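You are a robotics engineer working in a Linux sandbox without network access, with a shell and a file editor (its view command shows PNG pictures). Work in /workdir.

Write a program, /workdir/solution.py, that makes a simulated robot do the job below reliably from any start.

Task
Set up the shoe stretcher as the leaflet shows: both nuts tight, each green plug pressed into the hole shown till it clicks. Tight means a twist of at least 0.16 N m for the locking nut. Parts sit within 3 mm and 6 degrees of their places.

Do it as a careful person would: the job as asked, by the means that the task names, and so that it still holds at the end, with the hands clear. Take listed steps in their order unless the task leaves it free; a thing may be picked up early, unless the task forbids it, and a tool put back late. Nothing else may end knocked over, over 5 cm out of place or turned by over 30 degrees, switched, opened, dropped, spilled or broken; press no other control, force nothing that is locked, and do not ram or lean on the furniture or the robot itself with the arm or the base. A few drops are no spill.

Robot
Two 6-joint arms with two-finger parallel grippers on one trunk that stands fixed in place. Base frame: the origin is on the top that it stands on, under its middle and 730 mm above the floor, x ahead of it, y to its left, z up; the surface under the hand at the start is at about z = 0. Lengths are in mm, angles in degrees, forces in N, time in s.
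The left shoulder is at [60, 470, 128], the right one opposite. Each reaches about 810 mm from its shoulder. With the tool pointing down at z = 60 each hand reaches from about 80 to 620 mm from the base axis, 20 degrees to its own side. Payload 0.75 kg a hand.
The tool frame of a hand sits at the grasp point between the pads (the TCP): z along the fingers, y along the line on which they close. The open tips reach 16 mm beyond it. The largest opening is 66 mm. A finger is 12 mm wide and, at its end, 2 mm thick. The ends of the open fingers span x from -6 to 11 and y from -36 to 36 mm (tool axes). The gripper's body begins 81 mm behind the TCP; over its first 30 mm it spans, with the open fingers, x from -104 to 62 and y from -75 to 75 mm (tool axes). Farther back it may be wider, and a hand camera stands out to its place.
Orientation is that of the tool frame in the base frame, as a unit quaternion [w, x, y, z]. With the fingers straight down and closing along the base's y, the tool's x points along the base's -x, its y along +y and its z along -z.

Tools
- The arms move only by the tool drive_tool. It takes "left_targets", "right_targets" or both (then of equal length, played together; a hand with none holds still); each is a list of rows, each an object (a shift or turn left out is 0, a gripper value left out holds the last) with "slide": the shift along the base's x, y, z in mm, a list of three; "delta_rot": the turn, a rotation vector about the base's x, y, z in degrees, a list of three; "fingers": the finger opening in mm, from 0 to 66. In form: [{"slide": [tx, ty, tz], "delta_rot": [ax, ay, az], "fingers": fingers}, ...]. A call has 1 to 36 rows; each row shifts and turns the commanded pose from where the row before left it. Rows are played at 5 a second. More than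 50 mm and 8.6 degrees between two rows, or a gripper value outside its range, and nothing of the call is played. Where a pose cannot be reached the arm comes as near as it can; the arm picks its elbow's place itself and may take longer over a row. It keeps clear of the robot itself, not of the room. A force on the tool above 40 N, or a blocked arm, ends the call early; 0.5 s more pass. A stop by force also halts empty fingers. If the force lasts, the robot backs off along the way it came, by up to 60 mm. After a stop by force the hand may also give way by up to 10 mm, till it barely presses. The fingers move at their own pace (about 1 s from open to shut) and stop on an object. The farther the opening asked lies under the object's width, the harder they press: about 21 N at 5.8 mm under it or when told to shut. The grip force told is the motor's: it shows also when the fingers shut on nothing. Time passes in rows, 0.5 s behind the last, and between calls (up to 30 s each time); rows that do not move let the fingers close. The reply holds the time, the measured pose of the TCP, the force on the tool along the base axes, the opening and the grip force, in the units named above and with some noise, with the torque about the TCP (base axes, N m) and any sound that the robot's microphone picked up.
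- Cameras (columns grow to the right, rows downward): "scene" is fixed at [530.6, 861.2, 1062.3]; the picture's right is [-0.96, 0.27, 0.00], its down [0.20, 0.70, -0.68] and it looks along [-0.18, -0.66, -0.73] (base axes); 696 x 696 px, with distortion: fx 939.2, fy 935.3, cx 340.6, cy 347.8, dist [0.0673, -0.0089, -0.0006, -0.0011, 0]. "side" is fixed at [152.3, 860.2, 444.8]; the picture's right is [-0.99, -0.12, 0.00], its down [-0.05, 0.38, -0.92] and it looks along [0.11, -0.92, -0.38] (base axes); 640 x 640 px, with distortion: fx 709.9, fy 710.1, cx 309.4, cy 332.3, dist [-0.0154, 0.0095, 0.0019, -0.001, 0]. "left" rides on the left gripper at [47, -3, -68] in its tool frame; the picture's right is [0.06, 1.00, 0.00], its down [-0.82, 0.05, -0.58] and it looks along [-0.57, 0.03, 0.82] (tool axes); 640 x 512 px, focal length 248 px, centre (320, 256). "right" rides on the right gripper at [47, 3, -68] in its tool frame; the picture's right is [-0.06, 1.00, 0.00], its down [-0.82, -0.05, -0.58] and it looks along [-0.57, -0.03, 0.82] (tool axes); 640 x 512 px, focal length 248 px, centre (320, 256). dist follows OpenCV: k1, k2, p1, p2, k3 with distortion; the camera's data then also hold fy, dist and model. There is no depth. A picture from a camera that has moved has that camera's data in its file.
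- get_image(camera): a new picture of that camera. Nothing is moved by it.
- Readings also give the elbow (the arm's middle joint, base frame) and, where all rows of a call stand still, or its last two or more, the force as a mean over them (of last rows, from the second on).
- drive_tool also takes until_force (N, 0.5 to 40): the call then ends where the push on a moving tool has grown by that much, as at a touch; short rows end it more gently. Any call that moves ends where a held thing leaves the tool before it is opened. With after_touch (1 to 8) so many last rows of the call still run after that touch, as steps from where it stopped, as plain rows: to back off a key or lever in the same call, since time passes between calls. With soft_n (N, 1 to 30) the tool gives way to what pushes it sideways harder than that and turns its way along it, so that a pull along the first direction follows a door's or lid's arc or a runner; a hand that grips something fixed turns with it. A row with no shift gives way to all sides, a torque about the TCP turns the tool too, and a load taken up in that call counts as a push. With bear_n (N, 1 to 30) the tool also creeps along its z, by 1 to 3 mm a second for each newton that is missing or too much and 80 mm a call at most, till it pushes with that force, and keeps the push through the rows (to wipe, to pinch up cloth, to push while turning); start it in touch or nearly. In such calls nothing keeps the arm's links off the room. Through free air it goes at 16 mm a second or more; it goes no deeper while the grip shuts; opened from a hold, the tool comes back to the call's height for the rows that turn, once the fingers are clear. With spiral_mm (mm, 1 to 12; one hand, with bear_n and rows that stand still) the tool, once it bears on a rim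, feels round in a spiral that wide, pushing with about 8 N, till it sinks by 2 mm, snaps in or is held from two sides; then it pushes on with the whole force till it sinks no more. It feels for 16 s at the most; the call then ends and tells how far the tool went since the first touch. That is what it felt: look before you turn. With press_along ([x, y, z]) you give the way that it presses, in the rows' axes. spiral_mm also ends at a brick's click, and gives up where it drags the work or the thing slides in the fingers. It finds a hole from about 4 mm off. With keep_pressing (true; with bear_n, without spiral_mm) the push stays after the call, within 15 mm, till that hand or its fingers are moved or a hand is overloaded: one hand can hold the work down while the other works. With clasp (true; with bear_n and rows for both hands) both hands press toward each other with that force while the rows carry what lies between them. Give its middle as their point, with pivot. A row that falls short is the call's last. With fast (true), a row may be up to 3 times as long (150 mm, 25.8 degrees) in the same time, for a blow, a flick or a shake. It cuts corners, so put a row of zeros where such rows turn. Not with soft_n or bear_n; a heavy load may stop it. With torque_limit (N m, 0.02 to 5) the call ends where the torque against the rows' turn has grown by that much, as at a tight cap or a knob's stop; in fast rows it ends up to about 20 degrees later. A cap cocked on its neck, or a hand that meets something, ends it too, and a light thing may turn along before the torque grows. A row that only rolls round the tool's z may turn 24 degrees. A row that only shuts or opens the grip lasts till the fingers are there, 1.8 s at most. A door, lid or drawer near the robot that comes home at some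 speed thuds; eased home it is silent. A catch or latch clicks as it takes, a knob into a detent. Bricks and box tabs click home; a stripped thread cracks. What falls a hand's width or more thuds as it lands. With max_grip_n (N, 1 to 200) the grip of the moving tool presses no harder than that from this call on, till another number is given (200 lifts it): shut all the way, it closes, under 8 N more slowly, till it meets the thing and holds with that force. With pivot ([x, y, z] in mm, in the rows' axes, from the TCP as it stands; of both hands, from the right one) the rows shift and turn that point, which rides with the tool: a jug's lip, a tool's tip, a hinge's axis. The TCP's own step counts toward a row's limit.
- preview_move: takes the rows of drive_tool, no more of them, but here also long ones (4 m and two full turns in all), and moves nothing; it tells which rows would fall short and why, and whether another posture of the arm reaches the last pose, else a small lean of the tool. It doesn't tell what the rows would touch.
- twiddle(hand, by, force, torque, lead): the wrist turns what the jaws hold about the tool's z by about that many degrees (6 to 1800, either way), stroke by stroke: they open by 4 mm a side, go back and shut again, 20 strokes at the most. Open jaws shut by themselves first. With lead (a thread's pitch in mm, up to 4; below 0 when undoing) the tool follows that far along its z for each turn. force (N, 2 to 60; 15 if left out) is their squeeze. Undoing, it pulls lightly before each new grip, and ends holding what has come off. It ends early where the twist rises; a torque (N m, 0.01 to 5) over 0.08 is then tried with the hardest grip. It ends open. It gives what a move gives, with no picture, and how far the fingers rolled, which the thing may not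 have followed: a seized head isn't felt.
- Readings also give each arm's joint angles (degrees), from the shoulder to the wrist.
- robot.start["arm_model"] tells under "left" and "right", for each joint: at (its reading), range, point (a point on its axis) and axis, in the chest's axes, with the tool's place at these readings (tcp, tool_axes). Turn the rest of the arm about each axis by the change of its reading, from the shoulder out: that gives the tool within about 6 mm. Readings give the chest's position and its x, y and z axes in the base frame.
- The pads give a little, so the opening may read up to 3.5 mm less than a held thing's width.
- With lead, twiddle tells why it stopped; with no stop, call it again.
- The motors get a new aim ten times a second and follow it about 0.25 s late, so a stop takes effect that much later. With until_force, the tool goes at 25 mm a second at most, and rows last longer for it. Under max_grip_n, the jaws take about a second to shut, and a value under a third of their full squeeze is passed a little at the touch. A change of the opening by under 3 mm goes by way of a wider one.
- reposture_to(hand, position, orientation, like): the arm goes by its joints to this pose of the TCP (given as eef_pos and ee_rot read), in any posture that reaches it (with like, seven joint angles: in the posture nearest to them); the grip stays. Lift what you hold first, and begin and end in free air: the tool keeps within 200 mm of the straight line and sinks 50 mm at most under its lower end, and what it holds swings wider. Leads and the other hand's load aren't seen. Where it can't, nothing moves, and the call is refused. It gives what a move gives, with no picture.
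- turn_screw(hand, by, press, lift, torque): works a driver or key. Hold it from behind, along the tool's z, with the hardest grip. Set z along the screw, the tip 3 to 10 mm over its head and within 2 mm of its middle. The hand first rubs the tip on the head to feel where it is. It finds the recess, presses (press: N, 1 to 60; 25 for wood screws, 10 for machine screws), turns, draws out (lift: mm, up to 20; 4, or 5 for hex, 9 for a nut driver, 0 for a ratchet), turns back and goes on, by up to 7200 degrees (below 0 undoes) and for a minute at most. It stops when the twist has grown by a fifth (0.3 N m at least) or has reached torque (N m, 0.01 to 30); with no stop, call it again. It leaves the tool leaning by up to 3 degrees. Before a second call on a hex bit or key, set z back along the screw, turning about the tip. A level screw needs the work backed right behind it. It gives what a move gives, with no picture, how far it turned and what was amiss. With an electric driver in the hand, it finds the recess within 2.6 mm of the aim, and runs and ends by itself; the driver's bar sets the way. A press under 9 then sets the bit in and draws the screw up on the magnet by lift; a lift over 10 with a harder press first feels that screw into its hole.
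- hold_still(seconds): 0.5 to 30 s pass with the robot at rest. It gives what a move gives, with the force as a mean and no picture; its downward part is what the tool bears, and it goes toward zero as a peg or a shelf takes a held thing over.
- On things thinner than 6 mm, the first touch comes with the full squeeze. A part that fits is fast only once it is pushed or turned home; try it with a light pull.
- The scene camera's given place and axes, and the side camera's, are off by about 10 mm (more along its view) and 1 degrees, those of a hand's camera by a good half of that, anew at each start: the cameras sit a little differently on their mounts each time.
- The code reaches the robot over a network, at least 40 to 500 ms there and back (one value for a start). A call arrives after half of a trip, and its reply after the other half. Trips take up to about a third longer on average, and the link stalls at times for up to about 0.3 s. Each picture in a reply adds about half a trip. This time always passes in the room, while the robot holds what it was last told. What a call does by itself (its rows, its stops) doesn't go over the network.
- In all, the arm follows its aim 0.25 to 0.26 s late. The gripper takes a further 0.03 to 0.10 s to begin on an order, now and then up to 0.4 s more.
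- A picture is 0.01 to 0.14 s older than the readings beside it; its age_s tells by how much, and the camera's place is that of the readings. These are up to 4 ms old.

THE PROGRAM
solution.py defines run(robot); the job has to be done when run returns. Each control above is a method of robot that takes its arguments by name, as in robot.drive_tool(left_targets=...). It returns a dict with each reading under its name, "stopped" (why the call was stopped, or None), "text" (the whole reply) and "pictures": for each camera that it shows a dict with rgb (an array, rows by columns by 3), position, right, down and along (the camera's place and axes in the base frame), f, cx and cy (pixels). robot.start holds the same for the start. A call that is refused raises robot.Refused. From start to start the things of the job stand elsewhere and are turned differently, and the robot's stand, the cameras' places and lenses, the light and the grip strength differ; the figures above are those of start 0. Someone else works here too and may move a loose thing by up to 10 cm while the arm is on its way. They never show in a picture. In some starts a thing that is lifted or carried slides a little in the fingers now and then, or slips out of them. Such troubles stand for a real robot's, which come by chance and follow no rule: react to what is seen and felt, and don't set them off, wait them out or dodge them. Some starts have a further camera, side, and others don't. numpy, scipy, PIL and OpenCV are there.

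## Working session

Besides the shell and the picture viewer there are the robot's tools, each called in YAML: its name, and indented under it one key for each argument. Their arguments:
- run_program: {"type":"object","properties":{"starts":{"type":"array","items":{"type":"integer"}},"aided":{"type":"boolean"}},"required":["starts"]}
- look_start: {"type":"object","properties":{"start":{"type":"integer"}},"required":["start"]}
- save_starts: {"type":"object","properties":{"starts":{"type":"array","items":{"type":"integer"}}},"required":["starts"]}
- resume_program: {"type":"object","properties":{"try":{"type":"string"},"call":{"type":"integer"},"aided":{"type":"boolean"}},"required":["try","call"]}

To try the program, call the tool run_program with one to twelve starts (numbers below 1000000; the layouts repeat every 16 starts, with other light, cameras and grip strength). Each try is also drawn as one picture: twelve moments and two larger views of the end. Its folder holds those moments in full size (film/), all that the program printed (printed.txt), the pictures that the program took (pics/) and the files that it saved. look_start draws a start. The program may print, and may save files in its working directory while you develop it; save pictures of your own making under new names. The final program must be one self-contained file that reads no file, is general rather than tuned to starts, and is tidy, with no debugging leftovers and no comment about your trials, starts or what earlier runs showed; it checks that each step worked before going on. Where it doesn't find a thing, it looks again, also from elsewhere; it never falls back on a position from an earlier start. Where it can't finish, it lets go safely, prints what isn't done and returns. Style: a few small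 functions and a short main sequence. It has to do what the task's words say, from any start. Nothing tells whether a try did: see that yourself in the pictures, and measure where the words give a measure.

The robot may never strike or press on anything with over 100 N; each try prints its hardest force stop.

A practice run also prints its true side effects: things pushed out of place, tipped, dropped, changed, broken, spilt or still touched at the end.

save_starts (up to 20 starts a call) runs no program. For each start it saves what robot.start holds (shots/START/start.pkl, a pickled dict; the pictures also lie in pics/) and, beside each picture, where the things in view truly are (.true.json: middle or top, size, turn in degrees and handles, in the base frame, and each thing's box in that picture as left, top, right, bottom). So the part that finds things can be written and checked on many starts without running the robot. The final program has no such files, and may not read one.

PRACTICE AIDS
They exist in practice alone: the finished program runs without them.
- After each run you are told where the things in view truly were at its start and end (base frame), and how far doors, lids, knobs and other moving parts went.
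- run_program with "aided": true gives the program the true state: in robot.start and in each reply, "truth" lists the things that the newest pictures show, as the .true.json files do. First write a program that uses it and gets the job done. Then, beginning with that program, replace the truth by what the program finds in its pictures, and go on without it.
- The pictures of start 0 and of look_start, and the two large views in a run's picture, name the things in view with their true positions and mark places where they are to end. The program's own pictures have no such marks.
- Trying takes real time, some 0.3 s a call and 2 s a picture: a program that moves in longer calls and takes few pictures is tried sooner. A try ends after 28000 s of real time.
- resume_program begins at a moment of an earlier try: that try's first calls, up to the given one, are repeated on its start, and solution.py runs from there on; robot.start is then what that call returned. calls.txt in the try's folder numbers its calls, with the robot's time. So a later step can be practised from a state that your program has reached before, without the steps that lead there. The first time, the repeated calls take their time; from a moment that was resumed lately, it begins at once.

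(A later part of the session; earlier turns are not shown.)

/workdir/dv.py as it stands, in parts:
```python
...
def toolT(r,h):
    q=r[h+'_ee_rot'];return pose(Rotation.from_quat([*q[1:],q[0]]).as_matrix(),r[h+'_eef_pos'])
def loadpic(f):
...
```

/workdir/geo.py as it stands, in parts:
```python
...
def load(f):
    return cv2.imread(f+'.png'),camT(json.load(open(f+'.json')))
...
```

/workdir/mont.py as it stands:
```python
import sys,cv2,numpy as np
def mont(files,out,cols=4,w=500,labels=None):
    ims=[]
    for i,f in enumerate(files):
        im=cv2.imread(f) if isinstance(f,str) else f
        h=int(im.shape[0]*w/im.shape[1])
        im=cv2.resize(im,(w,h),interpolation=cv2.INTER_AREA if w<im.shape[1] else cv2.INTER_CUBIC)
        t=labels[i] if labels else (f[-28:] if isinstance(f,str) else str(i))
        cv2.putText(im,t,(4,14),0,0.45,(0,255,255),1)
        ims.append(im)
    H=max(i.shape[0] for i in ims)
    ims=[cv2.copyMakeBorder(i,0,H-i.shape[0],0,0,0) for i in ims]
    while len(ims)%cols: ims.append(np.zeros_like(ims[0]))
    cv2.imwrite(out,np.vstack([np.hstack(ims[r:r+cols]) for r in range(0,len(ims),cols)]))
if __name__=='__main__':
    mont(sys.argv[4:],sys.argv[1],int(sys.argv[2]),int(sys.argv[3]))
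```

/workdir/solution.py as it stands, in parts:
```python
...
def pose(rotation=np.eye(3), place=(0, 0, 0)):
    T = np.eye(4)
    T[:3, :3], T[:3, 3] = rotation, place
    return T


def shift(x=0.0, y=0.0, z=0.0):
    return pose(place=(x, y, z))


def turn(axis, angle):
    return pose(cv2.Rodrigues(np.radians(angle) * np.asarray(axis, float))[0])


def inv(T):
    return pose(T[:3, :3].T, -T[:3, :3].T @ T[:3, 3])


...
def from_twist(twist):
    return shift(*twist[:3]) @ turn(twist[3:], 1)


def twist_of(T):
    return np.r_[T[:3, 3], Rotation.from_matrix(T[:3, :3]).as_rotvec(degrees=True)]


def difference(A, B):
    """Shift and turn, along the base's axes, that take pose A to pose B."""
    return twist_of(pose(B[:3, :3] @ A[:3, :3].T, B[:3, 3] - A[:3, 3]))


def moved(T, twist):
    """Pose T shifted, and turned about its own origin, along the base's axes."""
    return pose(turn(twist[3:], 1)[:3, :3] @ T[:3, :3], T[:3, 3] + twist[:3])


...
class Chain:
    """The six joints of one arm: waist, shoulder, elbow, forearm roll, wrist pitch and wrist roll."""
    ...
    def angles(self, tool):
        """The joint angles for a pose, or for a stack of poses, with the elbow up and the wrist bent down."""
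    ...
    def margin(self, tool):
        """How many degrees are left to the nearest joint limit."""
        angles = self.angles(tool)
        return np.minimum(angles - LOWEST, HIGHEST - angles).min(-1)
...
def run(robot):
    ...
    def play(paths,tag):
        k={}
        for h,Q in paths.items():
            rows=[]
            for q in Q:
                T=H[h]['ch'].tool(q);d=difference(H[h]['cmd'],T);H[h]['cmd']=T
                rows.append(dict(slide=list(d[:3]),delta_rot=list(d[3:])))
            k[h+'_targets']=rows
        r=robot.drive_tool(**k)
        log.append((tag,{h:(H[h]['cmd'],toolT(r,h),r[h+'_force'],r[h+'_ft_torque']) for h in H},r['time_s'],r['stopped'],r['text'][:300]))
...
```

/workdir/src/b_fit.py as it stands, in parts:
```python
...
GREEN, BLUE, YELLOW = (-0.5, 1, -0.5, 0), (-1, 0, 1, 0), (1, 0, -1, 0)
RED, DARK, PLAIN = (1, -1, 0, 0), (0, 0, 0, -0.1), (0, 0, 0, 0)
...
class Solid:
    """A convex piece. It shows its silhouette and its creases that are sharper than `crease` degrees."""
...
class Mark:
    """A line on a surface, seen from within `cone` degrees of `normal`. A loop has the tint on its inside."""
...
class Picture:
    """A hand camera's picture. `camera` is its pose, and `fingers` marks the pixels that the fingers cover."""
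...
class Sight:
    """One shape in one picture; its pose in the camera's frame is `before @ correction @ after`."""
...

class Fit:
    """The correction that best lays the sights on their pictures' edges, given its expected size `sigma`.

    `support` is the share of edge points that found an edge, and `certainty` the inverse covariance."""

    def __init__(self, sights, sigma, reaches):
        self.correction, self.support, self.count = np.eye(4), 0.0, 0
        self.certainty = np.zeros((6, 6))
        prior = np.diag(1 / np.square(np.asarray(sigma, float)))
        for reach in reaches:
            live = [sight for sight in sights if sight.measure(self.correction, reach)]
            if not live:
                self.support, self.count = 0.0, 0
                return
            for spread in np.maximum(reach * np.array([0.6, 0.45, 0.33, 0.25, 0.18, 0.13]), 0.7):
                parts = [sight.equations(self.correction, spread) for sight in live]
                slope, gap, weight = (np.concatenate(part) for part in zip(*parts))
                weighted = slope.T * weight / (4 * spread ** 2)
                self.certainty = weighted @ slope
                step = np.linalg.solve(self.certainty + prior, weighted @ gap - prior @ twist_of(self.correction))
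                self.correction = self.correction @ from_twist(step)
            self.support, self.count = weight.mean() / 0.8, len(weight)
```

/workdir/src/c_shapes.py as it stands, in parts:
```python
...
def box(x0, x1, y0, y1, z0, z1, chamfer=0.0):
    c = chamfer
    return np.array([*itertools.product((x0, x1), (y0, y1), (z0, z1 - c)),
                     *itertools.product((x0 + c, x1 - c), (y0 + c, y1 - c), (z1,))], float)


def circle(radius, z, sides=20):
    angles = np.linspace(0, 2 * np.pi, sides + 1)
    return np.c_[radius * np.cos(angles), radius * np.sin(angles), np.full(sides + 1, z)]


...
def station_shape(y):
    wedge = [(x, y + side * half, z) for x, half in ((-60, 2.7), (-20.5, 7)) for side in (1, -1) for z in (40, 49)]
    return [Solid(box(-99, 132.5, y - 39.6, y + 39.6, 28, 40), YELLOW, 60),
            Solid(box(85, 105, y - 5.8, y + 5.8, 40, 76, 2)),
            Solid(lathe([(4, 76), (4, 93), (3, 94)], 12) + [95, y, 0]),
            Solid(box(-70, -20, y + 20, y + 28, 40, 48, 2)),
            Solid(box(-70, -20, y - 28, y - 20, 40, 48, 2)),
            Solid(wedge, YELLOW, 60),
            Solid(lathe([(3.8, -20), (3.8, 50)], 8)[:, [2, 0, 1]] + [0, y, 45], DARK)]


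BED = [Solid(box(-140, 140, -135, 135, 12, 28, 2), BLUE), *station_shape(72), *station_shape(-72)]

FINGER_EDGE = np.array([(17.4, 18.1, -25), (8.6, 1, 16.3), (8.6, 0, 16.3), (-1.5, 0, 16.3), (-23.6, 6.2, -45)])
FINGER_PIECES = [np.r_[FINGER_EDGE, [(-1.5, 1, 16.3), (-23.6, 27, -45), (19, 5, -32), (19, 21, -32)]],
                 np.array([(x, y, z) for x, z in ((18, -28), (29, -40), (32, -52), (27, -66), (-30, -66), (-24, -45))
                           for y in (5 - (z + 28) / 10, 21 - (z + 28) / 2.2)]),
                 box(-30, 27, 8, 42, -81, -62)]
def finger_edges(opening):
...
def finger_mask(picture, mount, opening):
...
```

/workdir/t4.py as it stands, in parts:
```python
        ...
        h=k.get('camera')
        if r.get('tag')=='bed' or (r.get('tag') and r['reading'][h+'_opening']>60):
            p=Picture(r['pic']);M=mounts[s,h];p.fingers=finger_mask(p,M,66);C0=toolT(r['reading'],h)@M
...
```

View /workdir/tmp/m.png

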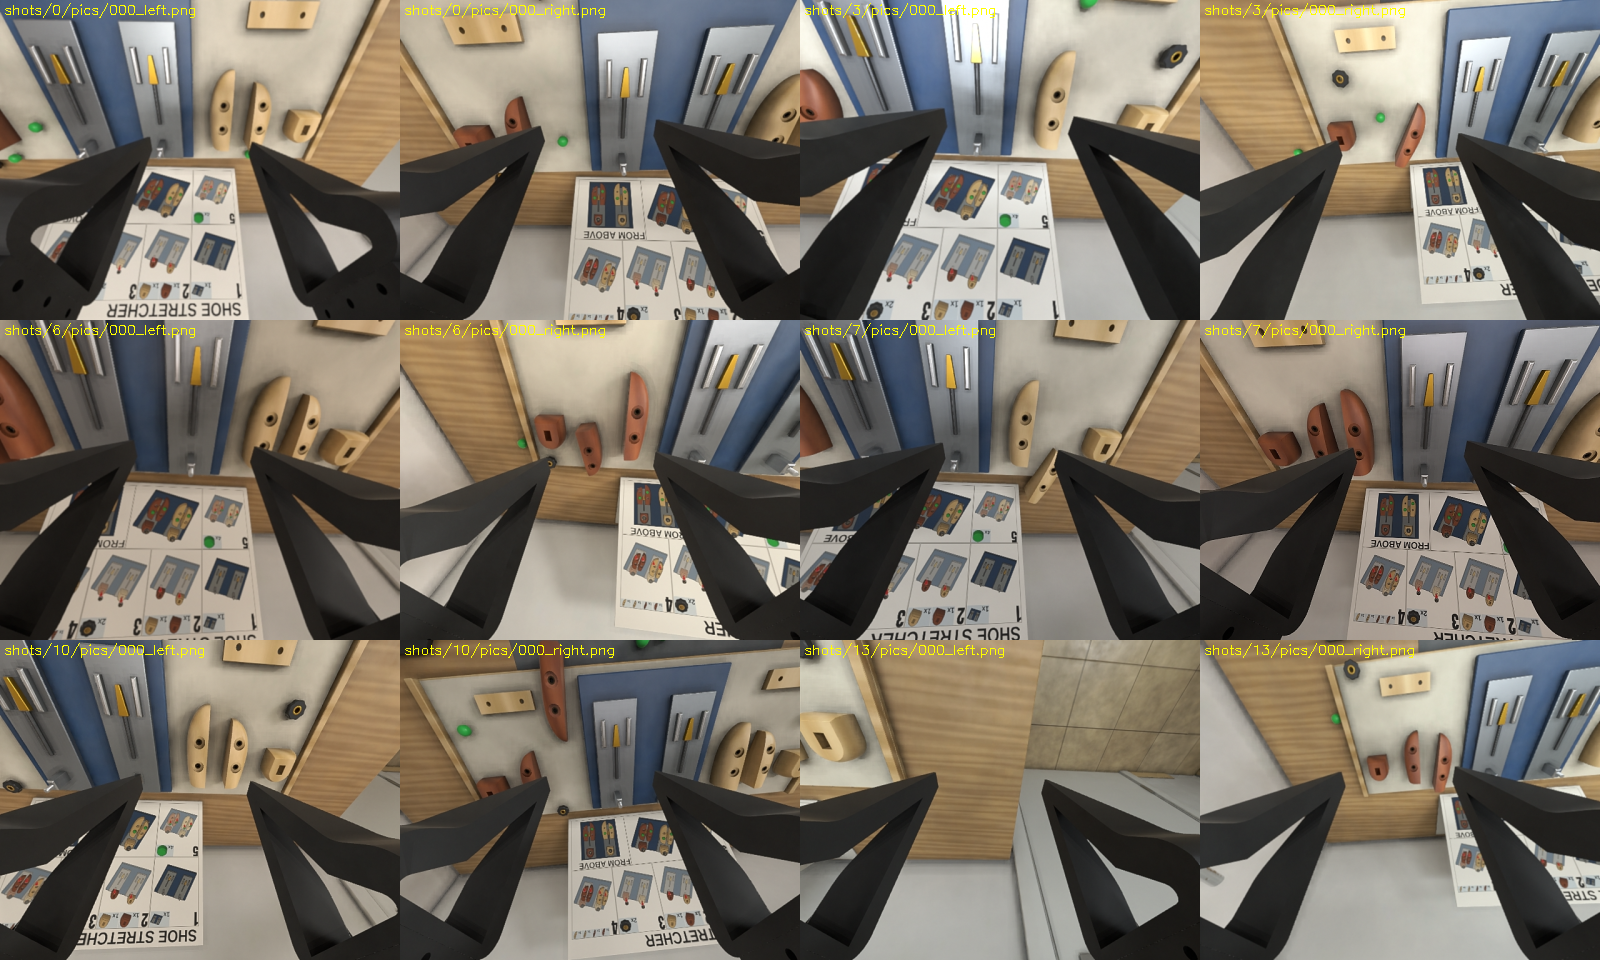

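```bash
cd /workdir && python3 - <<'EOF'
s=open('src/b_fit.py').read()
s=s.replace('''    """The correction that best lays the sights on their pictures' edges, given its expected size `sigma`.
''','''    """The correction that best lays the sights on their pictures' edges, given its expected covariance.
''').replace('def __init__(self, sights, sigma, reaches):','def __init__(self, sights, covariance, reaches):').replace("prior = np.diag(1 / np.square(np.asarray(sigma, float)))","prior = np.linalg.inv(covariance)")
s=s.replace('''class Fit:''','''def spread_of(*sigmas):
    return np.diag(np.square(np.array(sigmas, float)))


class Fit:''')
open('src/b_fit.py','w').write(s)
s=open('src/c_shapes.py').read()
s=s.replace("box(-99, 132.5, y - 39.6, y + 39.6, 28, 40)","box(-99, 133, y - 39.7, y + 39.7, 28, 40)").replace("40, 76, 2)","40, 78, 2)").replace("(4, 76)","(4, 78)").replace("(40, 49)","(40, 48.5)").replace("[0, y, 45]","[0, y, 44.5]")
s=s.replace('''station_shape(-72)]
''','''station_shape(-72)]
RACK_HOLES = [(-110, y) for y in (240, 300, -240, -300)]
BOARD = [Solid(box(-125, -95, y - 50, y + 50, 12, 22), YELLOW) for y in (270, -270)]
BOARD += [Mark(circle(4, 22, 12) + [x, y, 0], Z, DARK) for x, y in RACK_HOLES]
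BOARD += [Mark([(-152, -406, 12), (-152, 406, 12), (152, 406, 12), (152, -406, 12), (-152, -406, 12)], Z, BLUE, 88)]
''')
open('src/c_shapes.py','w').write(s)
EOF
cat > src/e_arm.py <<'EOF'


# ---------------------------------------------------------------- one arm, steered in the bed's frame

DOWN = turn(Y, 180)
FRICTION = np.array([0.1, 0.55, 0.27, 0.18, 0.17, 0.1])
PASSING = slice(20, 26)


def droop(angles):
    """How many degrees each joint sinks under the arm's weight."""
    upper, fore, hand = np.sin(np.radians(np.cumsum(angles[..., [1, 2, 4]], -1) + [11, 0, 0])).T
    return np.stack([0 * hand, 1.05 * upper + 0.45 * fore, 0.45 * fore + 0.2 * hand, 0 * hand, 0.15 * hand, 0 * hand], -1)


def camera_pose(data):
    return pose(Rotation.from_matrix(np.array([data["right"], data["down"], data["along"]]).T).as_matrix(), data["position"])


class Arm:
    """The readings are off by some degrees, so each picture of the bed refines `errors`: the place of the base (6),
    the joints' offsets (6), the tool's seat (6), the links' bending (2), and offsets that pass with the posture (6)."""

    def __init__(self, robot, name, side):
        self.robot, self.name, self.side, self.chain = robot, name, side, Chain(side)
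        self.read(robot.start)
        self.aim, self.lead = self.angles - droop(self.angles), np.zeros(6)
        self.told_mount = inv(self.chain.tool(self.angles)) @ camera_pose(robot.start["pictures"][name])
        self.mount, self.gain, self.base = self.told_mount, np.ones(3), np.eye(4)
        self.errors, self.looked_from = np.zeros(26), self.angles
        self.covariance = spread_of(25, 25, 1, 0.1, 0.1, 3, *[2.5] * 6, 1, 1, 1, 0.4, 0.4, 0.4, 0.5, 0.5, *[0.15] * 6)

    def read(self, reply):
        w, x, y, z = reply[self.name + "_ee_rot"]
        told = pose(Rotation.from_quat([x, y, z, w]).as_matrix(), reply[self.name + "_eef_pos"])
        self.angles, self.opening, self.reply = self.chain.angles(told), reply[self.name + "_opening"], reply

    def offsets(self, angles, errors):
        return errors[6:12] + errors[PASSING] + droop(angles) * [0, errors[18], errors[19], 0, 0, 0]

    def tool_at(self, angles, errors):
        tool = self.chain.tool(angles + self.offsets(angles, errors))
        return self.base @ from_twist(errors[:6]) @ tool @ from_twist(errors[12:18])

    @property
    def tool(self):
        return self.tool_at(self.angles, self.errors)

    def angles_for(self, tool):
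        """The joint readings at which the tool has this pose, or this stack of poses."""
        true = self.chain.angles(inv(self.base @ from_twist(self.errors[:6])) @ tool @ inv(from_twist(self.errors[12:18])))
        return true - self.offsets(true, self.errors)

    def picture(self):
        data = self.robot.get_image(camera=self.name)["pictures"][self.name]
        self.angles = self.chain.angles(camera_pose(data) @ inv(self.told_mount))
        picture = Picture(data, self.gain)
        picture.camera, picture.fingers = self.tool @ self.mount, finger_mask(picture, self.mount, self.opening)
        return picture

    def find_mount(self, picture):
        """Measure from the fingers' edges where the camera sits on the hand."""
        sight = Sight(picture, finger_edges(self.opening), np.eye(4), inv(self.told_mount))
        picture.fingers = np.zeros_like(picture.fingers)
        fit = Fit([sight], spread_of(8, 8, 8, 0.7, 0.7, 0.7), (50, 25, 12, 5, 3))
        self.mount = self.told_mount @ inv(fit.correction)
        picture.camera, picture.fingers = self.tool @ self.mount, finger_mask(picture, self.mount, self.opening)
        return fit.support

    def locate(self, picture, screens=()):
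        """Refine the arm's errors and the picture's pose from the bed and board; `screens` may hide parts of them."""
        fade = np.ones(26)
        fade[PASSING] = np.exp(-np.linalg.norm(self.angles - self.looked_from) / 25)
        errors = self.errors * fade
        covariance = self.covariance * np.outer(fade, fade) + np.diag(0.15 ** 2 * (1 - fade ** 2))
        camera = self.tool_at(self.angles, errors) @ self.mount
        slopes = np.array([twist_of(inv(self.tool_at(self.angles, errors + step) @ self.mount) @ camera)
                           for step in np.eye(26) * 0.01]).T / 0.01
        expected = slopes @ covariance @ slopes.T + spread_of(0.3, 0.3, 0.3, 0.08, 0.08, 0.08)
        doubt = np.sqrt(np.trace(expected[:3, :3]) + 20 * np.trace(expected[3:, 3:]))
        reaches = [reach for reach in (30, 18, 10, 6) if reach < 2 * doubt] + [4, 2.5]
        screens = [(piece, inv(camera) @ place) for piece, place in screens]
        fit = Fit([Sight(picture, BED + BOARD, np.eye(4), inv(camera), screens)], expected, reaches)
        if fit.support > 0.5:
            gain = covariance @ slopes.T @ np.linalg.inv(expected)
            errors = errors + gain @ twist_of(fit.correction)
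            covariance = covariance - gain @ (expected - np.linalg.inv(np.linalg.inv(expected) + fit.certainty)) @ gain.T
            camera = camera @ inv(fit.correction)
        self.errors, self.covariance, self.looked_from, picture.camera = errors, covariance, self.angles, camera
        return fit

    def play(self, aims, fingers=None, **options):
        """Send the motors through these joint angles, one row each. Returns why the robot stopped, if it did."""
        for first in range(0, len(aims), 36):
            chunk, before = aims[first:first + 36], self.angles
            tools = [self.chain.tool(angles) for angles in [self.aim, *chunk]]
            rows = [dict(slide=list(step[:3]), delta_rot=list(step[3:])) for step in map(difference, tools, tools[1:])]
            if fingers is not None:
                rows[0]["fingers"] = float(fingers)
            self.read(self.robot.drive_tool(**{self.name + "_targets": rows}, **options))
            if self.reply["stopped"]:
                self.aim, self.lead = self.angles, np.clip(droop(self.angles), -FRICTION, FRICTION)
                return self.reply["stopped"]
            self.aim = chunk[-1]

    def follow(self, path, pace=1.0, **options):
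        """Go through these joint readings, easing in and out, and leading each joint by its friction."""
        path, start = np.array([self.angles, *path]), self.angles
        tools = [self.chain.tool(angles) for angles in path]
        steps = np.array(list(map(difference, tools, tools[1:])))
        length = np.r_[0, np.cumsum(np.maximum(np.linalg.norm(steps[:, :3], axis=1) / 40,
                                               np.linalg.norm(steps[:, 3:], axis=1) / 6.5) + 1e-6)]
        count = int(length[-1] / pace + min(2, np.sqrt(3 * length[-1] / pace))) + 1
        speeds = np.minimum(np.minimum(np.arange(1, count + 1), np.arange(count, 0, -1)), 3)
        marks = np.cumsum(speeds) / speeds.sum() * length[-1]
        rows = np.array([np.interp(marks, length, joint) for joint in path.T]).T
        bias = self.aim + droop(start) - start - self.lead
        aims, lead = [], self.lead
        for row, step in zip(rows, np.diff([start, *rows], axis=0)):
            lead = np.clip(lead + 12 * step, -FRICTION, FRICTION)
            aims.append(row - droop(row) + lead + bias * np.exp(-np.linalg.norm(row - start) / 25))
        stopped = self.play(aims + [aims[-1]] * (length[-1] > 0.5), **options)
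        if not stopped:
            self.lead = lead
        return stopped

    def line(self, goal, pace=1.0, **options):
        """Move the tool straight to a pose."""
        start = self.tool
        step = difference(start, goal)
        count = int(max(np.linalg.norm(step[:3]) / 15, np.linalg.norm(step[3:]) / 5)) + 1
        return self.follow(self.angles_for(np.array([moved(start, step * k / count) for k in range(1, count + 1)])), pace, **options)

    def swing_to(self, goal, pace=1.0, **options):
        """Move by the joints to a pose."""
        return self.follow(np.linspace(self.angles, self.angles_for(goal), 12)[1:], pace, **options)

    def settle(self, goal, tolerance=(0.5, 0.5, 1.0), tries=5):
        """Correct the pose until the tool is within the tolerances along x, y and z, and within a degree."""
        for _ in range(tries):
            error = difference(self.tool, goal)
            if (abs(error[:3]) < tolerance).all() and np.linalg.norm(error[3:]) < 1:
                return True
            if self.line(goal):
                break
        return False

    def grip(self, opening, **options):
        return self.play([self.aim] * 2, opening, **options)
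EOF
cat > devlib.py <<'EOF'
import os, pickle, time
np.set_printoptions(precision=2, suppress=True, linewidth=200)
LOG=[]
def note(*a):
    print(*a,file=open('log.txt','a'))
def keep(arm,picture,tag,**k):
    LOG.append(dict(tag=tag,hand=arm.name,rgb=np.clip(picture.rgb/arm.gain,0,255).round().astype('u1'),camera=picture.camera,fingers=np.packbits(picture.fingers),tool=arm.tool,mount=arm.mount,opening=arm.opening,angles=arm.angles,lead=arm.lead,**k))
def dump():
    pickle.dump(LOG,open('log.pkl','wb'))
def lean_pose(x,y,z,yaw=0,lean=0,side=0):
    return shift(x,y,z)@turn(Z,yaw)@turn(Y,-lean)@turn(X,side)@DOWN
def truth_pose(t,bed):
    return inv(bed)@shift(*t['centre'])@turn(Z,t['yaw']+90)
def truth_bed(truth):
    t=[t for t in truth if 'bed' in t['name']][0]
    return shift(t['centre'][0],t['centre'][1],0)@turn(Z,t['yaw']+90)
EOF
cat > exp.py <<'EOF'
def run(robot):
    truth=robot.start['truth'];bed=truth_bed(truth)
    arms=[Arm(robot,'left',1),Arm(robot,'right',-1)]
    for a in arms:
        a.base=inv(bed)
    def park(a): a.swing_to(inv(bed)@lean_pose(300,a.side*500,260))
    for a in arms:
        a.line(shift(z=max(0,250-a.tool[2,3]))@a.tool);park(a)
    def look(a,tag,**k):
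        p=a.picture();c0=p.camera
        if tag=='first': note('mount',a.find_mount(p),twist_of(inv(a.told_mount)@a.mount))
        f=a.locate(p);note(a.name,tag,'sup %.2f n %d'%(f.support,f.count),difference(c0,p.camera),'t',a.reply['time_s']);keep(a,p,tag,support=f.support,**k)
    def go(a,T,fine=False):
        if a.chain.margin(bed@T)<3: note('unreach',T[:3,3]);return False
        a.swing_to(T)
        e=[difference(a.tool,T)[:3]]
        for k in range(4 if fine else 0):
            a.line(T);e.append(difference(a.tool,T)[:3])
        if fine: note('  servo',*[x.round(1) for x in e],difference(a.tool,T)[3:].round(1))
        return True
    which=int(os.getcwd().split('start')[-1])//16%2
    a=arms[which];s=a.side
    for k,P in enumerate([(-40,s*60,280,0,-12),(-40,s*260,260,0,-12),(-50,s*70,150,0,0),(-20,s*130,160,-s*70,-10),(-90,s*10,170,s*50,10)]):
        go(a,lean_pose(*P),k>1);look(a,'first' if k==0 else 'bed')
    done=set()
    for t in truth:
        T=truth_pose(t,bed);n=t['name']
        if T[1,3]*s<0 or n in done or not('block' in n or 'nut' in n or 'plug' in n) or T[0,3]>130: continue
        done.add(n)
        big='toe' in n;d=150 if big else 120 if 'heel' in n else 110
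        for yaw,tilt in ((0,0),(-s*90,35),(s*90,40),(0,50),(-s*150,30),(s*45,20)):
            C=shift(*T[:3,3])@turn(Z,yaw)@turn(Y,-tilt)@DOWN@turn(Z,-90)@shift(z=-d)@turn(X,-22)
            tool=C@inv(a.mount)
            if tool[2,3]<T[2,3]+55: tool=shift(z=T[2,3]+55-tool[2,3])@tool
            if tool[2,3]<95: tool=shift(z=95-tool[2,3])@tool
            if a.chain.margin(bed@tool)<3 or tool[0,3]>150: continue
            a.line(shift(z=max(0,150-a.tool[2,3]))@a.tool)
            if go(a,shift(z=max(0,150-tool[2,3]))@tool):
                a.line(tool);look(a,n,part=T)
    note('errors',a.errors)
    dump()
EOF
cat > mk.sh <<'EOF'
cd /workdir; cat src/[a-y]_*.py devlib.py ${1:-exp.py} > solution.py; python3 -c "import runpy;runpy.run_path('solution.py')"
EOF
cat > mock.py <<'EOF'
"""kinematic stub: catches crashes and row limits"""
import pickle,runpy,sys,os,json,glob,numpy as np
g=runpy.run_path('/workdir/solution.py');globals().update({k:v for k,v in g.items() if not k.startswith('__')})
s=int(sys.argv[1])
class R:
    start=pickle.load(open(f'/workdir/shots/{s%16}/start.pkl','rb'))
    class Refused(Exception): pass
    def __init__(m):
        seen={}
        for f in sorted(glob.glob(f'/workdir/shots/{s%16}/pics/*.true.json')):
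            d=json.load(open(f))
            for t in (d if isinstance(d,list) else d['things']): seen[str(t['centre'])]=t
        m.start['truth']=list(seen.values());m.T={};m.t=0;m.o={'left':66,'right':66};m.M={};m.n=0
        for h in m.o:
            q=m.start[h+'_ee_rot'];m.T[h]=pose(Rotation.from_quat([*q[1:],q[0]]).as_matrix(),m.start[h+'_eef_pos']);m.M[h]=inv(m.T[h])@camera_pose(m.start['pictures'][h])
            c=Chain(1 if h=='left' else -1);q=c.angles(m.T[h]);m.T[h]=c.tool(q-droop(q))
    def now(m,h):
        c=Chain(1 if h=='left' else -1);q=c.angles(m.T[h]);return c.tool(q+droop(q))
    def reply(m):
        r=dict(m.start,stopped=None,text='',time_s=m.t)
        for h in m.T:
            T=m.now(h);q=Rotation.from_matrix(T[:3,:3]).as_quat();r[h+'_eef_pos']=T[:3,3];r[h+'_ee_rot']=[q[3],*q[:3]];r[h+'_opening']=m.o[h]
        return r
    def drive_tool(m,**k):
        for h in m.T:
            rows=k.get(h+'_targets',[]);assert len(rows)<=36
            for r in rows:
                assert np.linalg.norm(r['slide'])<50 and np.linalg.norm(r['delta_rot'])<8.6,r
                m.T[h]=moved(m.T[h],np.r_[r['slide'],r['delta_rot']]);m.o[h]=r.get('fingers',m.o[h]);m.t+=.2
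        m.t+=.7;return m.reply()
    def hold_still(m,seconds): return m.reply()
    def twiddle(m,**k): return m.reply()
    def get_image(m,camera):
        m.n+=1;C=m.now(camera)@m.M[camera] if camera in m.M else np.eye(4)
        return dict(pictures={camera:dict(rgb=np.zeros((512,640,3),'u1'),f=247.7,cx=320,cy=256,position=C[:3,3],right=C[:3,0],down=C[:3,1],along=C[:3,2])},truth=m.start['truth'])
d=f'/workdir/tmp/mock_start{s}';os.makedirs(d,exist_ok=True);os.chdir(d)
if os.path.exists('log.txt'): os.remove('log.txt')
r=R();g['run'](r);print('time',r.t,'pics',r.n)
EOF
sh mk.sh && python3 mock.py 2 && python3 mock.py 17 && cut -c1-150 tmp/mock_start2/log.txt | head -14; python3 - <<'EOF'
from dv import *
M=np.eye(4);M[:3,:3]=np.array([[.06,-.816,-.575],[.998,.049,.0345],[0,-.576,.8175]]);M[:3,3]=[47,-3,-68]
C=DOWN@turn(Z,-90)@shift(z=-150)@turn(X,-22)
print(C@inv(M), (DOWN@M))
EOF
```

```text
[[  0.97  -0.06   0.23 -30.37]
 [ -0.06  -1.    -0.    -0.17]
 [  0.23  -0.01  -0.97  73.05]
 [  0.     0.     0.     1.  ]] [[ -0.06   0.82   0.58 -47.  ]
 [  1.     0.05   0.03  -3.  ]
 [ -0.     0.58  -0.82  68.  ]
 [  0.     0.     0.     1.  ]]Traceback (most recent call last):
  File "/workdir/mock.py", line 38, in <module>
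    r=R();g['run'](r);print('time',r.t,'pics',r.n)
          ~~~~~~~~^^^
  File "/workdir/solution.py", line 556, in run
    a.line(shift(z=max(0,250-a.tool[2,3]))@a.tool);park(a)
    ~~~~~~^^^^^^^^^^^^^^^^^^^^^^^^^^^^^^^^^^^^^^^^
  File "/workdir/solution.py", line 515, in line
    return self.follow(self.angles_for(np.array([moved(start, step * k / count) for k in range(1, count + 1)])), pace, **options)
           ~~~~~~~~~~~^^^^^^^^^^^^^^^^^^^^^^^^^^^^^^^^^^^^^^^^^^^^^^^^^^^^^^^^^^^^^^^^^^^^^^^^^^^^^^^^^^^^^^^^^^^^^^^^^^^^^^^^^^^
  File "/workdir/solution.py", line 505, in follow
    stopped = self.play(aims + [aims[-1]] * (length[-1] > 0.5), **options)
                               ~~~~~~~~~~~^~~~~~~~~~~~~~~~~~~~
TypeError: can't multiply sequence by non-int of type 'numpy.bool'
```

```bash
cd /workdir && sed -i 's/\[aims\[-1\]\] \* (length\[-1\] > 0.5)/aims[-1:] * int(length[-1] > 0.5)/' src/e_arm.py && sed -i 's/DOWN@turn(Z,-90)@shift/DOWN@turn(Z,90)@shift/' exp.py && sh mk.sh && python3 mock.py 2 && python3 mock.py 17 && cut -c1-150 tmp/mock_start2/log.txt | head -12;  cut -c1-30 tmp/mock_start17/log.txt | uniq -c | tail -9
```

```text
time 295.19999999999317 pics 35
time 298.299999999993 pics 35
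unreach [-40.  60. 280.]
mount 0.0 [0. 0. 0. 0. 0. 0.]
left first sup 0.00 n 192 [0. 0. 0. 0. 0. 0.] t 5.000000000000002
left bed sup 0.00 n 391 [0. 0. 0. 0. 0. 0.] t 11.699999999999994
  servo [-0.9  1.5  2.6] [ 1.6 -3.5 -6.2] [-1.5  3.3  6.2] [ 1.6 -3.4 -6.2] [-1.5  3.3  6.2] [-0.4  0.2  0. ]
left bed sup 0.00 n 416 [0. 0. 0. 0. 0. 0.] t 17.799999999999983
  servo [-1.1 -0.9 -5.9] [ 2.4  1.3 11.1] [ -2.2  -1.6 -11. ] [ 2.4  1.3 11. ] [ -2.2  -1.6 -11. ] [0.8 1.  0. ]
left bed sup 0.00 n 469 [0. 0. 0. 0. 0. 0.] t 25.499999999999964
  servo [0.1 0.7 3.3] [-0.1 -1.4 -6.8] [0.1 1.3 6.7] [-0.1 -1.4 -6.7] [0.1 1.3 6.7] [-0.9  0.1 -0.1]
left bed sup 0.00 n 440 [0. 0. 0. 0. 0. 0.] t 34.19999999999996
left long pale toe block sup 0.00 n 461 [0. 0. 0. 0. 0. 0.] t 39.90000000000002
left long pale toe block sup 0.00 n 405 [0. 0. 0. 0. 0. 0.] t 47.400000000000105
      2 right bunion plug sup 0.00 n 3
      1 right bunion plug sup 0.00 n 2
      2 right bunion plug sup 0.00 n 3
      1 right bunion plug sup 0.00 n 2
      1 right locking nut sup 0.00 n 2
      1 right locking nut sup 0.00 n 3
      3 right locking nut sup 0.00 n 1
      1 right locking nut sup 0.00 n 8
      1 errors [0. 0. 0. 0. 0. 0. 0. 0
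```

```bash
cd /workdir && sed -i 's/(-40,s\*60,280,0,-12)/(-80,s*130,260,0,-8)/; s/which=int(os.getcwd().split(.start.)\[-1\])\/\/16%2/which=int(os.getcwd().split("start")[-1])%2/' exp.py && python3 - <<'EOF'
s=open('/workdir/mock.py').read()
s=s.replace("m.T[h]=c.tool(q-droop(q))","m.T[h]=c.tool(q-droop(q));m.q[h]=q").replace("m.n=0","m.n=0;m.q={}")
s=s.replace("c=Chain(1 if h=='left' else -1);q=c.angles(m.T[h]);return c.tool(q+droop(q))","c=Chain(1 if h=='left' else -1);q=c.angles(m.T[h]);q=q+droop(q);m.q[h]=np.clip(m.q[h],q-FRICTION*1.1,q+FRICTION*1.1);return c.tool(m.q[h])")
s=s.replace("m.t+=.2","m.t+=.2;m.now(h)")
open('/workdir/mock.py','w').write(s)
EOF
sh mk.sh && python3 mock.py 1 && grep -h "servo\|unre" tmp/mock_start1/log.txt
```

```text
time 296.2999999999931 pics 35
  servo [ 0.1  0.2 -0.3] [ 0.  0. -0.] [ 0.  0. -0.] [ 0.  0. -0.] [ 0.  0. -0.] [-0. -0.  0.]
  servo [ 0.2 -0.  -0.2] [ 0.  0. -0.] [ 0.  0. -0.] [ 0.  0. -0.] [ 0.  0. -0.] [-0.  0.  0.]
  servo [ 0.   0.1 -0.3] [ 0.  0. -0.] [ 0.  0. -0.] [ 0.  0. -0.] [ 0.  0. -0.] [-0. -0. -0.]
```

run_program:
  starts: [1,2,18,9]
  aided: true

```text
start 1: the program ran to its end; ended at 340 s after 146 calls; force stops 0; side effects: none; picture: runs/008_start1/film.png
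truly, at the start (base frame, mm): long pale toe block middle [380.0, 133.0, 38.0], turned -90.0 degrees; short pale toe block middle [390.0, 212.0, 38.0], turned -90.0 degrees; pale heel block middle [412.0, 300.0, 32.0], turned -90.0 degrees; long dark toe block middle [380.0, -243.0, 38.0], turned -90.0 degrees; short dark toe block middle [406.0, -321.0, 38.0], turned 88.0 degrees; dark heel block middle [412.0, -410.0, 32.0], turned -90.0 degrees; bunion plug middle [496.0, 262.0, 23.0], turned -49.0 degrees; bunion plug middle [524.0, 147.0, 12.0], turned -30.0 degrees; locking nut middle [259.0, 131.0, 20.0], turned 84.0 degrees; bunion plug middle [272.0, -235.0, 23.0], turned -123.0 degrees; bunion plug middle [130.0, -284.0, 10.0], turned -90.0 degrees; locking nut middle [279.0, -445.0, 20.0], turned -78.0 degrees; shoe stretcher bed middle [350.0, -55.0, 53.0], turned -90.0 degrees; cream work board middle [350.0, -55.0, 12.0], turned -90.0 degrees; shoe stretcher leaflet middle [630.0, -55.0, 133.0], turned -90.0 degrees
truly, at the end (base frame, mm): long pale toe block middle [380.0, 133.0, 38.0], turned -90.0 degrees; short pale toe block middle [390.0, 212.0, 38.0], turned -90.0 degrees; pale heel block middle [412.0, 300.0, 32.0], turned -90.0 degrees; long dark toe block middle [380.0, -243.0, 38.0], turned -90.0 degrees; short dark toe block middle [406.0, -321.0, 38.0], turned 88.0 degrees; dark heel block middle [412.0, -410.0, 32.0], turned -90.0 degrees; bunion plug middle [496.0, 262.0, 23.0], turned -49.0 degrees; bunion plug middle [524.0, 147.0, 12.0], turned -30.0 degrees; locking nut middle [259.0, 131.0, 20.0], turned 84.0 degrees; bunion plug middle [272.0, -235.0, 23.0], turned -123.0 degrees; bunion plug middle [130.0, -284.0, 10.0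], turned -90.0 degrees; locking nut middle [279.0, -445.0, 20.0], turned -78.0 degrees; shoe stretcher bed middle [350.0, -55.0, 53.0], turned -90.0 degrees; cream work board middle [350.0, -55.0, 12.0], turned -90.0 degrees

start 2: the program ran to its end; ended at 293 s after 146 calls; force stops 0; side effects: none; picture: runs/008_start2/film.png
truly, at the start (base frame, mm): long pale toe block middle [380.0, 183.0, 38.0], turned -90.0 degrees; short pale toe block middle [390.0, 262.0, 38.0], turned -90.0 degrees; pale heel block middle [412.0, 350.0, 32.0], turned -90.0 degrees; long dark toe block middle [380.0, -193.0, 38.0], turned -90.0 degrees; short dark toe block middle [390.0, -272.0, 38.0], turned -90.0 degrees; dark heel block middle [412.0, -360.0, 32.0], turned -90.0 degrees; bunion plug middle [148.0, 259.0, 11.0], turned 152.0 degrees; bunion plug middle [154.0, 77.0, 11.0], turned 34.0 degrees; locking nut middle [208.0, 224.0, 20.0], turned 4.0 degrees; bunion plug middle [238.0, -347.0, 23.0], turned 122.0 degrees; bunion plug middle [293.0, -350.0, 23.0], turned 70.0 degrees; locking nut middle [142.0, -192.0, 8.0], turned -130.0 degrees; shoe stretcher bed middle [350.0, -5.0, 53.0], turned -90.0 degrees; cream work board middle [350.0, -5.0, 12.0], turned -90.0 degrees; shoe stretcher leaflet middle [620.0, 90.0, 133.0], turned -90.0 degrees
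truly, at the end (base frame, mm): long pale toe block middle [380.0, 183.0, 38.0], turned -90.0 degrees; short pale toe block middle [390.0, 262.0, 38.0], turned -90.0 degrees; pale heel block middle [412.0, 350.0, 32.0], turned -90.0 degrees; long dark toe block middle [380.0, -193.0, 38.0], turned -90.0 degrees; short dark toe block middle [390.0, -272.0, 38.0], turned -90.0 degrees; dark heel block middle [412.0, -360.0, 32.0], turned -90.0 degrees; bunion plug middle [148.0, 259.0, 11.0], turned 152.0 degrees; bunion plug middle [154.0, 77.0, 11.0], turned 34.0 degrees; locking nut middle [208.0, 224.0, 20.0], turned 4.0 degrees; bunion plug middle [238.0, -347.0, 23.0], turned 122.0 degrees; bunion plug middle [293.0, -350.0, 23.0], turned 70.0 degrees; locking nut middle [142.0, -192.0, 8.0], turned -130.0 degrees; shoe stretcher bed middle [350.0, -5.0, 53.0], turned -90.0 degrees; cream work board middle [350.0, -5.0, 12.0], turned -90.0 degrees; shoe stretcher leaflet middle [620.0, 90.0, 133.0], turned -90.0 degrees

start 18: the program ran to its end; ended at 333 s after 146 calls; force stops 0; side effects: none; picture: runs/008_start18/film.png
truly, at the start (base frame, mm): long pale toe block middle [380.0, 183.0, 38.0], turned -90.0 degrees; short pale toe block middle [390.0, 262.0, 38.0], turned -90.0 degrees; pale heel block middle [412.0, 350.0, 32.0], turned -90.0 degrees; long dark toe block middle [380.0, -193.0, 38.0], turned -90.0 degrees; short dark toe block middle [390.0, -272.0, 38.0], turned -90.0 degrees; dark heel block middle [412.0, -360.0, 32.0], turned -90.0 degrees; bunion plug middle [148.0, 259.0, 11.0], turned 152.0 degrees; bunion plug middle [154.0, 77.0, 11.0], turned 34.0 degrees; locking nut middle [208.0, 224.0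, 20.0], turned 4.0 degrees; bunion plug middle [238.0, -347.0, 23.0], turned 122.0 degrees; bunion plug middle [293.0, -350.0, 23.0], turned 70.0 degrees; locking nut middle [142.0, -192.0, 8.0], turned -130.0 degrees; shoe stretcher bed middle [350.0, -5.0, 53.0], turned -90.0 degrees; cream work board middle [350.0, -5.0, 12.0], turned -90.0 degrees; shoe stretcher leaflet middle [620.0, 90.0, 133.0], turned -90.0 degrees
truly, at the end (base frame, mm): long pale toe block middle [380.0, 183.0, 38.0], turned -90.0 degrees; short pale toe block middle [390.0, 262.0, 38.0], turned -90.0 degrees; pale heel block middle [412.0, 350.0, 32.0], turned -90.0 degrees; long dark toe block middle [380.0, -193.0, 38.0], turned -90.0 degrees; short dark toe block middle [390.0, -272.0, 38.0], turned -90.0 degrees; dark heel block middle [412.0, -360.0, 32.0], turned -90.0 degrees; bunion plug middle [148.0, 259.0, 11.0], turned 152.0 degrees; bunion plug middle [154.0, 77.0, 11.0], turned 34.0 degrees; locking nut middle [208.0, 224.0, 20.0], turned 4.0 degrees; bunion plug middle [238.0, -347.0, 23.0], turned 122.0 degrees; bunion plug middle [293.0, -350.0, 23.0], turned 70.0 degrees; locking nut middle [142.0, -192.0, 8.0], turned -130.0 degrees; shoe stretcher bed middle [350.0, -5.0, 53.0], turned -90.0 degrees; cream work board middle [350.0, -5.0, 12.0], turned -90.0 degrees; shoe stretcher leaflet middle [620.0, 90.0, 133.0], turned -90.0 degrees

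start 9: the program ran to its end; ended at 313 s after 146 calls; force stops 0; side effects: none; picture: runs/008_start9/film.png
truly, at the start (base frame, mm): long pale toe block middle [399.0, 194.0, 38.0], turned 94.0 degrees; short pale toe block middle [390.0, 262.0, 38.0], turned -90.0 degrees; pale heel block middle [412.0, 350.0, 32.0], turned -90.0 degrees; long dark toe block middle [380.0, -193.0, 38.0], turned -90.0 degrees; short dark toe block middle [390.0, -272.0, 38.0], turned -90.0 degrees; dark heel block middle [412.0, -360.0, 32.0], turned -90.0 degrees; bunion plug middle [164.0, 231.0, 11.0], turned 177.0 degrees; bunion plug middle [471.0, 367.0, 23.0], turned 142.0 degrees; locking nut middle [310.0, 350.0, 20.0], turned -90.0 degrees; bunion plug middle [174.0, -52.0, 11.0], turned 172.0 degrees; bunion plug middle [295.0, -505.0, 10.0], turned 28.0 degrees; locking nut middle [258.0, -382.0, 20.0], turned 17.0 degrees; shoe stretcher bed middle [350.0, -5.0, 53.0], turned -90.0 degrees; cream work board middle [350.0, -5.0, 12.0], turned -90.0 degrees; shoe stretcher leaflet middle [617.0, -25.0, 133.0], turned -90.0 degrees
truly, at the end (base frame, mm): long pale toe block middle [399.0, 194.0, 38.0], turned 94.0 degrees; short pale toe block middle [390.0, 262.0, 38.0], turned -90.0 degrees; pale heel block middle [412.0, 350.0, 32.0], turned -90.0 degrees; long dark toe block middle [380.0, -193.0, 38.0], turned -90.0 degrees; short dark toe block middle [390.0, -272.0, 38.0], turned -90.0 degrees; dark heel block middle [412.0, -360.0, 32.0], turned -90.0 degrees; bunion plug middle [164.0, 231.0, 11.0], turned 177.0 degrees; bunion plug middle [471.0, 367.0, 23.0], turned 142.0 degrees; locking nut middle [310.0, 350.0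, 20.0], turned -90.0 degrees; bunion plug middle [174.0, -52.0, 11.0], turned 172.0 degrees; bunion plug middle [295.0, -505.0, 10.0], turned 28.0 degrees; locking nut middle [258.0, -382.0, 20.0], turned 17.0 degrees; shoe stretcher bed middle [350.0, -5.0, 53.0], turned -90.0 degrees; cream work board middle [350.0, -5.0, 12.0], turned -90.0 degrees
```

```bash
cd /workdir && cut -c1-170 runs/008_start1/log.txt | head -24; for s in 2 18 9; do grep -h "servo\|mount\|errors" runs/008_start$s/log.txt; grep -o "sup [0-9.]*" runs/008_start$s/log.txt | cut -c5- | tr '\n' ' '; done
```

```text
mount 1.0146814896875576 [ 3.46 -3.   -4.54  0.66 -0.01  0.52]
right first sup 0.93 n 429 [-11.01   5.6    5.3    4.42   0.08   0.66] t 12.8
right bed sup 0.91 n 411 [-2.02 -1.83 -0.59 -0.12  0.27  0.08] t 15.8
  servo [-1.1  2.   1.6] [-0.4 -0.   0.8] [-0.4  0.4  0.1] [ 0.4 -1.2 -2.1] [-0.3 -2.  -1.9] [-0.2  0.3 -0.1]
right bed sup 0.81 n 444 [-1.05  0.11  1.91  0.37 -0.14  0.16] t 23.5
  servo [ 1.7 -1.1  1.7] [0.3 0.8 1.4] [-0.3  0.4  0.4] [-1.   0.5 -0.4] [-1.1 -0.  -0.8] [-0.2  0.1  0.2]
right bed sup 0.81 n 456 [-0.89 -0.57 -0.1   0.09 -0.02 -0.04] t 32.1
  servo [-0.8  1.4  1.2] [-0.2 -1.1 -0.2] [-0.2 -0.8  1. ] [ 1.4  0.4 -0.5] [-0.1  0.2 -1. ] [-0.1  0.2  0.3]
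right bed sup 0.84 n 455 [ 1.13  0.75  0.6   0.07 -0.01 -0.07] t 42.4
right long dark toe block sup 0.75 n 485 [-1.2  -1.81 -1.16  0.27  0.38  0.07] t 49.3
right long dark toe block sup 0.77 n 384 [-0.07 -0.42 -0.69 -0.06  0.15  0.22] t 58.1
right long dark toe block sup 0.93 n 432 [ 1.2   1.51  0.55  0.2  -0.35  0.03] t 69.6
right long dark toe block sup 0.70 n 342 [-0.97 -0.95  1.46  0.49  0.12  0.16] t 78.2
right long dark toe block sup 0.73 n 472 [-1.4  -0.05 -2.13 -0.25  0.25  0.04] t 88.9
right long dark toe block sup 0.75 n 244 [ 0.81  0.7  -0.26  0.02 -0.11  0.15] t 100.7
right short dark toe block sup 0.81 n 257 [-0.29 -0.82 -1.26 -0.03  0.21 -0.  ] t 107.7
right short dark toe block sup 0.77 n 315 [-0.4   1.71  0.15  0.02 -0.01  0.12] t 116.5
right short dark toe block sup 0.92 n 229 [ 1.92 -0.63  0.51 -0.03 -0.17 -0.3 ] t 128.0
right short dark toe block sup 0.55 n 382 [-0.94 -0.52  0.37 -0.14 -0.02  0.14] t 136.7
right short dark toe block sup 0.75 n 316 [ 0.4  -0.48 -1.92  0.11  0.21 -0.15] t 147.3
right short dark toe block sup 0.93 n 158 [ 0.95  0.09 -0.11  0.   -0.15  0.04] t 159.0
right dark heel block sup 1.01 n 99 [-0.82  1.35  0.55  0.1   0.11  0.09] t 166.3
right dark heel block sup 0.71 n 275 [-0.15  0.19 -0.31 -0.16  0.05  0.07] t 175.3
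right dark heel block sup 0.74 n 165 [ 0.67  0.12  1.21  0.13 -0.18  0.04] t 187.4
mount 1.0368964184156138 [-1.72 -2.44 -6.64 -0.03 -0.12  0.17]
  servo [-0.4 -0.4  1. ] [-1.4  0.7  1. ] [0.8 0.1 2.1] [0.8 0.2 0.5] [0.5 0.6 0. ] [ 0.1 -0.   0. ]
  servo [0.8 0.2 1.7] [ 1.  -0.7  0.6] [ 0.2 -0.2 -0.3] [-1.6 -0.1 -0.6] [-0.3  0.4 -0.2] [ 0.3  0.  -0.1]
  servo [-0.9 -0.5  0.1] [1.1 0.3 0. ] [ 1.   0.3 -0.1] [-0.   0.2 -0.2] [0.6 0.  1.6] [-0.1 -0.1 -0.1]
errors [-22.88   5.35   0.08  -0.07   0.01  -2.63  -3.56  -0.01   0.     2.8   -0.49  -1.66   0.23  -0.33   0.04   0.36   0.13   0.04  -0.16   0.07  -0.01   0.19  -0.    -0.11   0.     0.06]
0.93 0.94 0.82 0.84 0.85 0.85 0.76 0.91 0.65 0.82 0.73 0.89 0.74 0.92 0.63 0.84 0.93 1.01 0.70 0.83 0.81 0.81 1.05 0.83 0.85 0.98 0.80 0.83 0.90 0.77 0.79 0.93 0.75 0.79 0.92 mount 1.0252289633330385 [-3.03 -2.8  -4.49  0.03  0.19 -0.55]
  servo [ 0.1 -0.5  1.1] [-0.2 -0.   0.5] [-0.4  0.1 -3.1] [-1.   1.3 -2.3] [0.9 0.4 3.3] [ 0.   0.  -0.1]
  servo [0.2 0.5 1.7] [0.1 0.1 1.4] [ 0.3 -0.1 -0.7] [ 0.2  0.2 -0.9] [-0.8 -0.3 -0.1] [ 0.2 -0.  -0. ]
  servo [-0.3 -0.5 -0.1] [-0.4  0.2 -0.3] [-0.6  0.4  0.2] [1.4 0.  2.4] [ 1.   0.5 -1. ] [ 0.3 -0.5 -0.1]
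errors [-21.6    4.74   0.15  -0.09  -0.02  -2.34  -3.3   -0.02  -0.     2.83  -0.51  -1.6   -0.34  -0.23   0.12   0.16   0.13   0.04  -0.12   0.04  -0.01   0.18  -0.01  -0.12   0.02   0.05]
0.93 0.95 0.80 0.86 0.86 0.88 0.80 0.91 0.68 0.82 0.78 0.91 0.79 0.93 0.63 0.84 0.92 1.05 0.77 0.83 0.82 0.81 1.05 0.86 0.88 0.96 0.82 0.94 0.89 0.84 0.80 0.97 0.77 0.82 0.94 mount 1.006715544210643 [ 5.73 -1.39 -1.91 -0.57 -0.5  -0.71]
  servo [ 0.1  1.7 -0.3] [0.4 0.5 0.9] [-1.6 -0.3  0.3] [ 0.1 -1.3  0.1] [ 0.4 -1.2  0.4] [ 0.1 -0.  -0.1]
  servo [ 0.3  0.1 -0.4] [-0.5 -1.  -0.1] [-0.3  0.7  0.7] [-0.2  0.3  0.8] [-0.5  0.2  0.9] [ 0.  -0.   0.1]
  servo [-0.8  0.8  0.6] [-1.   0.6  0.1] [ 0.2 -2.1 -0.4] [ 2.5 -1.1 -0.3] [-1.1  1.6 -0.9] [ 0.4  0.2 -0.1]
errors [-12.73  -0.87  -0.2    0.    -0.23   0.5   -0.45   0.48  -0.16  -0.54  -2.47  -0.12   0.78  -0.58  -0.4   -0.27   0.04  -0.    -0.04   0.12   0.01  -0.01  -0.07   0.04  -0.03   0.01]
0.95 0.96 0.84 0.88 0.89 0.78 0.80 0.95 0.72 0.85 0.84 0.88 0.80 0.94 0.63 0.86 0.91 1.04 0.78 0.82 0.81 0.87 1.05 0.87 0.94 0.92 0.82 0.99 0.84 1.01 0.80 0.98 0.91 1.05 1.05 
```

```bash
cd /workdir
cat > exp.py <<'EOF'
def run(robot):
    truth=robot.start['truth'];bed=truth_bed(truth)
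    a=Arm(robot,'right',-1)
    a.swing_to(lean_pose(480,-470,200))
    def raw(rows,**k):
        r=robot.drive_tool(right_targets=[dict(slide=list(map(float,x))) for x in rows],**k);return np.array(r['right_eef_pos']),np.array(r['right_joint angles'])
    p0,_=raw([(0,3,0)])
    def series(name,rows,n,**k):
        nonlocal p0
        out=[]
        for i in range(n):
            p,q=raw(rows,**k);out.append(p-p0-np.sum(rows,0));p0=p
        out=np.array(out);note(name,'\n  x',out[:,0].round(1),'\n  y',out[:,1].round(1),'\n  z',out[:,2].round(1))
    series('0',[(0,0,0)],5)
    series('y.3',[(0,.3,0)],14)
    series('y1',[(0,1,0)],10)
    series('y3',[(0,3,0)],8)
    series('y10',[(0,10,0)],6)
    series('y-10x.3',[(0,-.3,0)]*10,8)
    series('y-3,0,0',[(0,-3,0),(0,0,0),(0,0,0)],8)
    series('z+-',[(0,0,-4),(0,0,4)],8)
    series('x.3',[(.3,0,0)],20)
    series('x1',[(1,0,0)],10)
    series('x-.5',[(-.5,0,0)],20)
    series('z-1',[(0,0,-1)],20)
    series('z-3',[(0,0,-3)],8)
    series('z1',[(0,0,1)],18)
EOF
sh mk.sh
```

```text
(no output)
```

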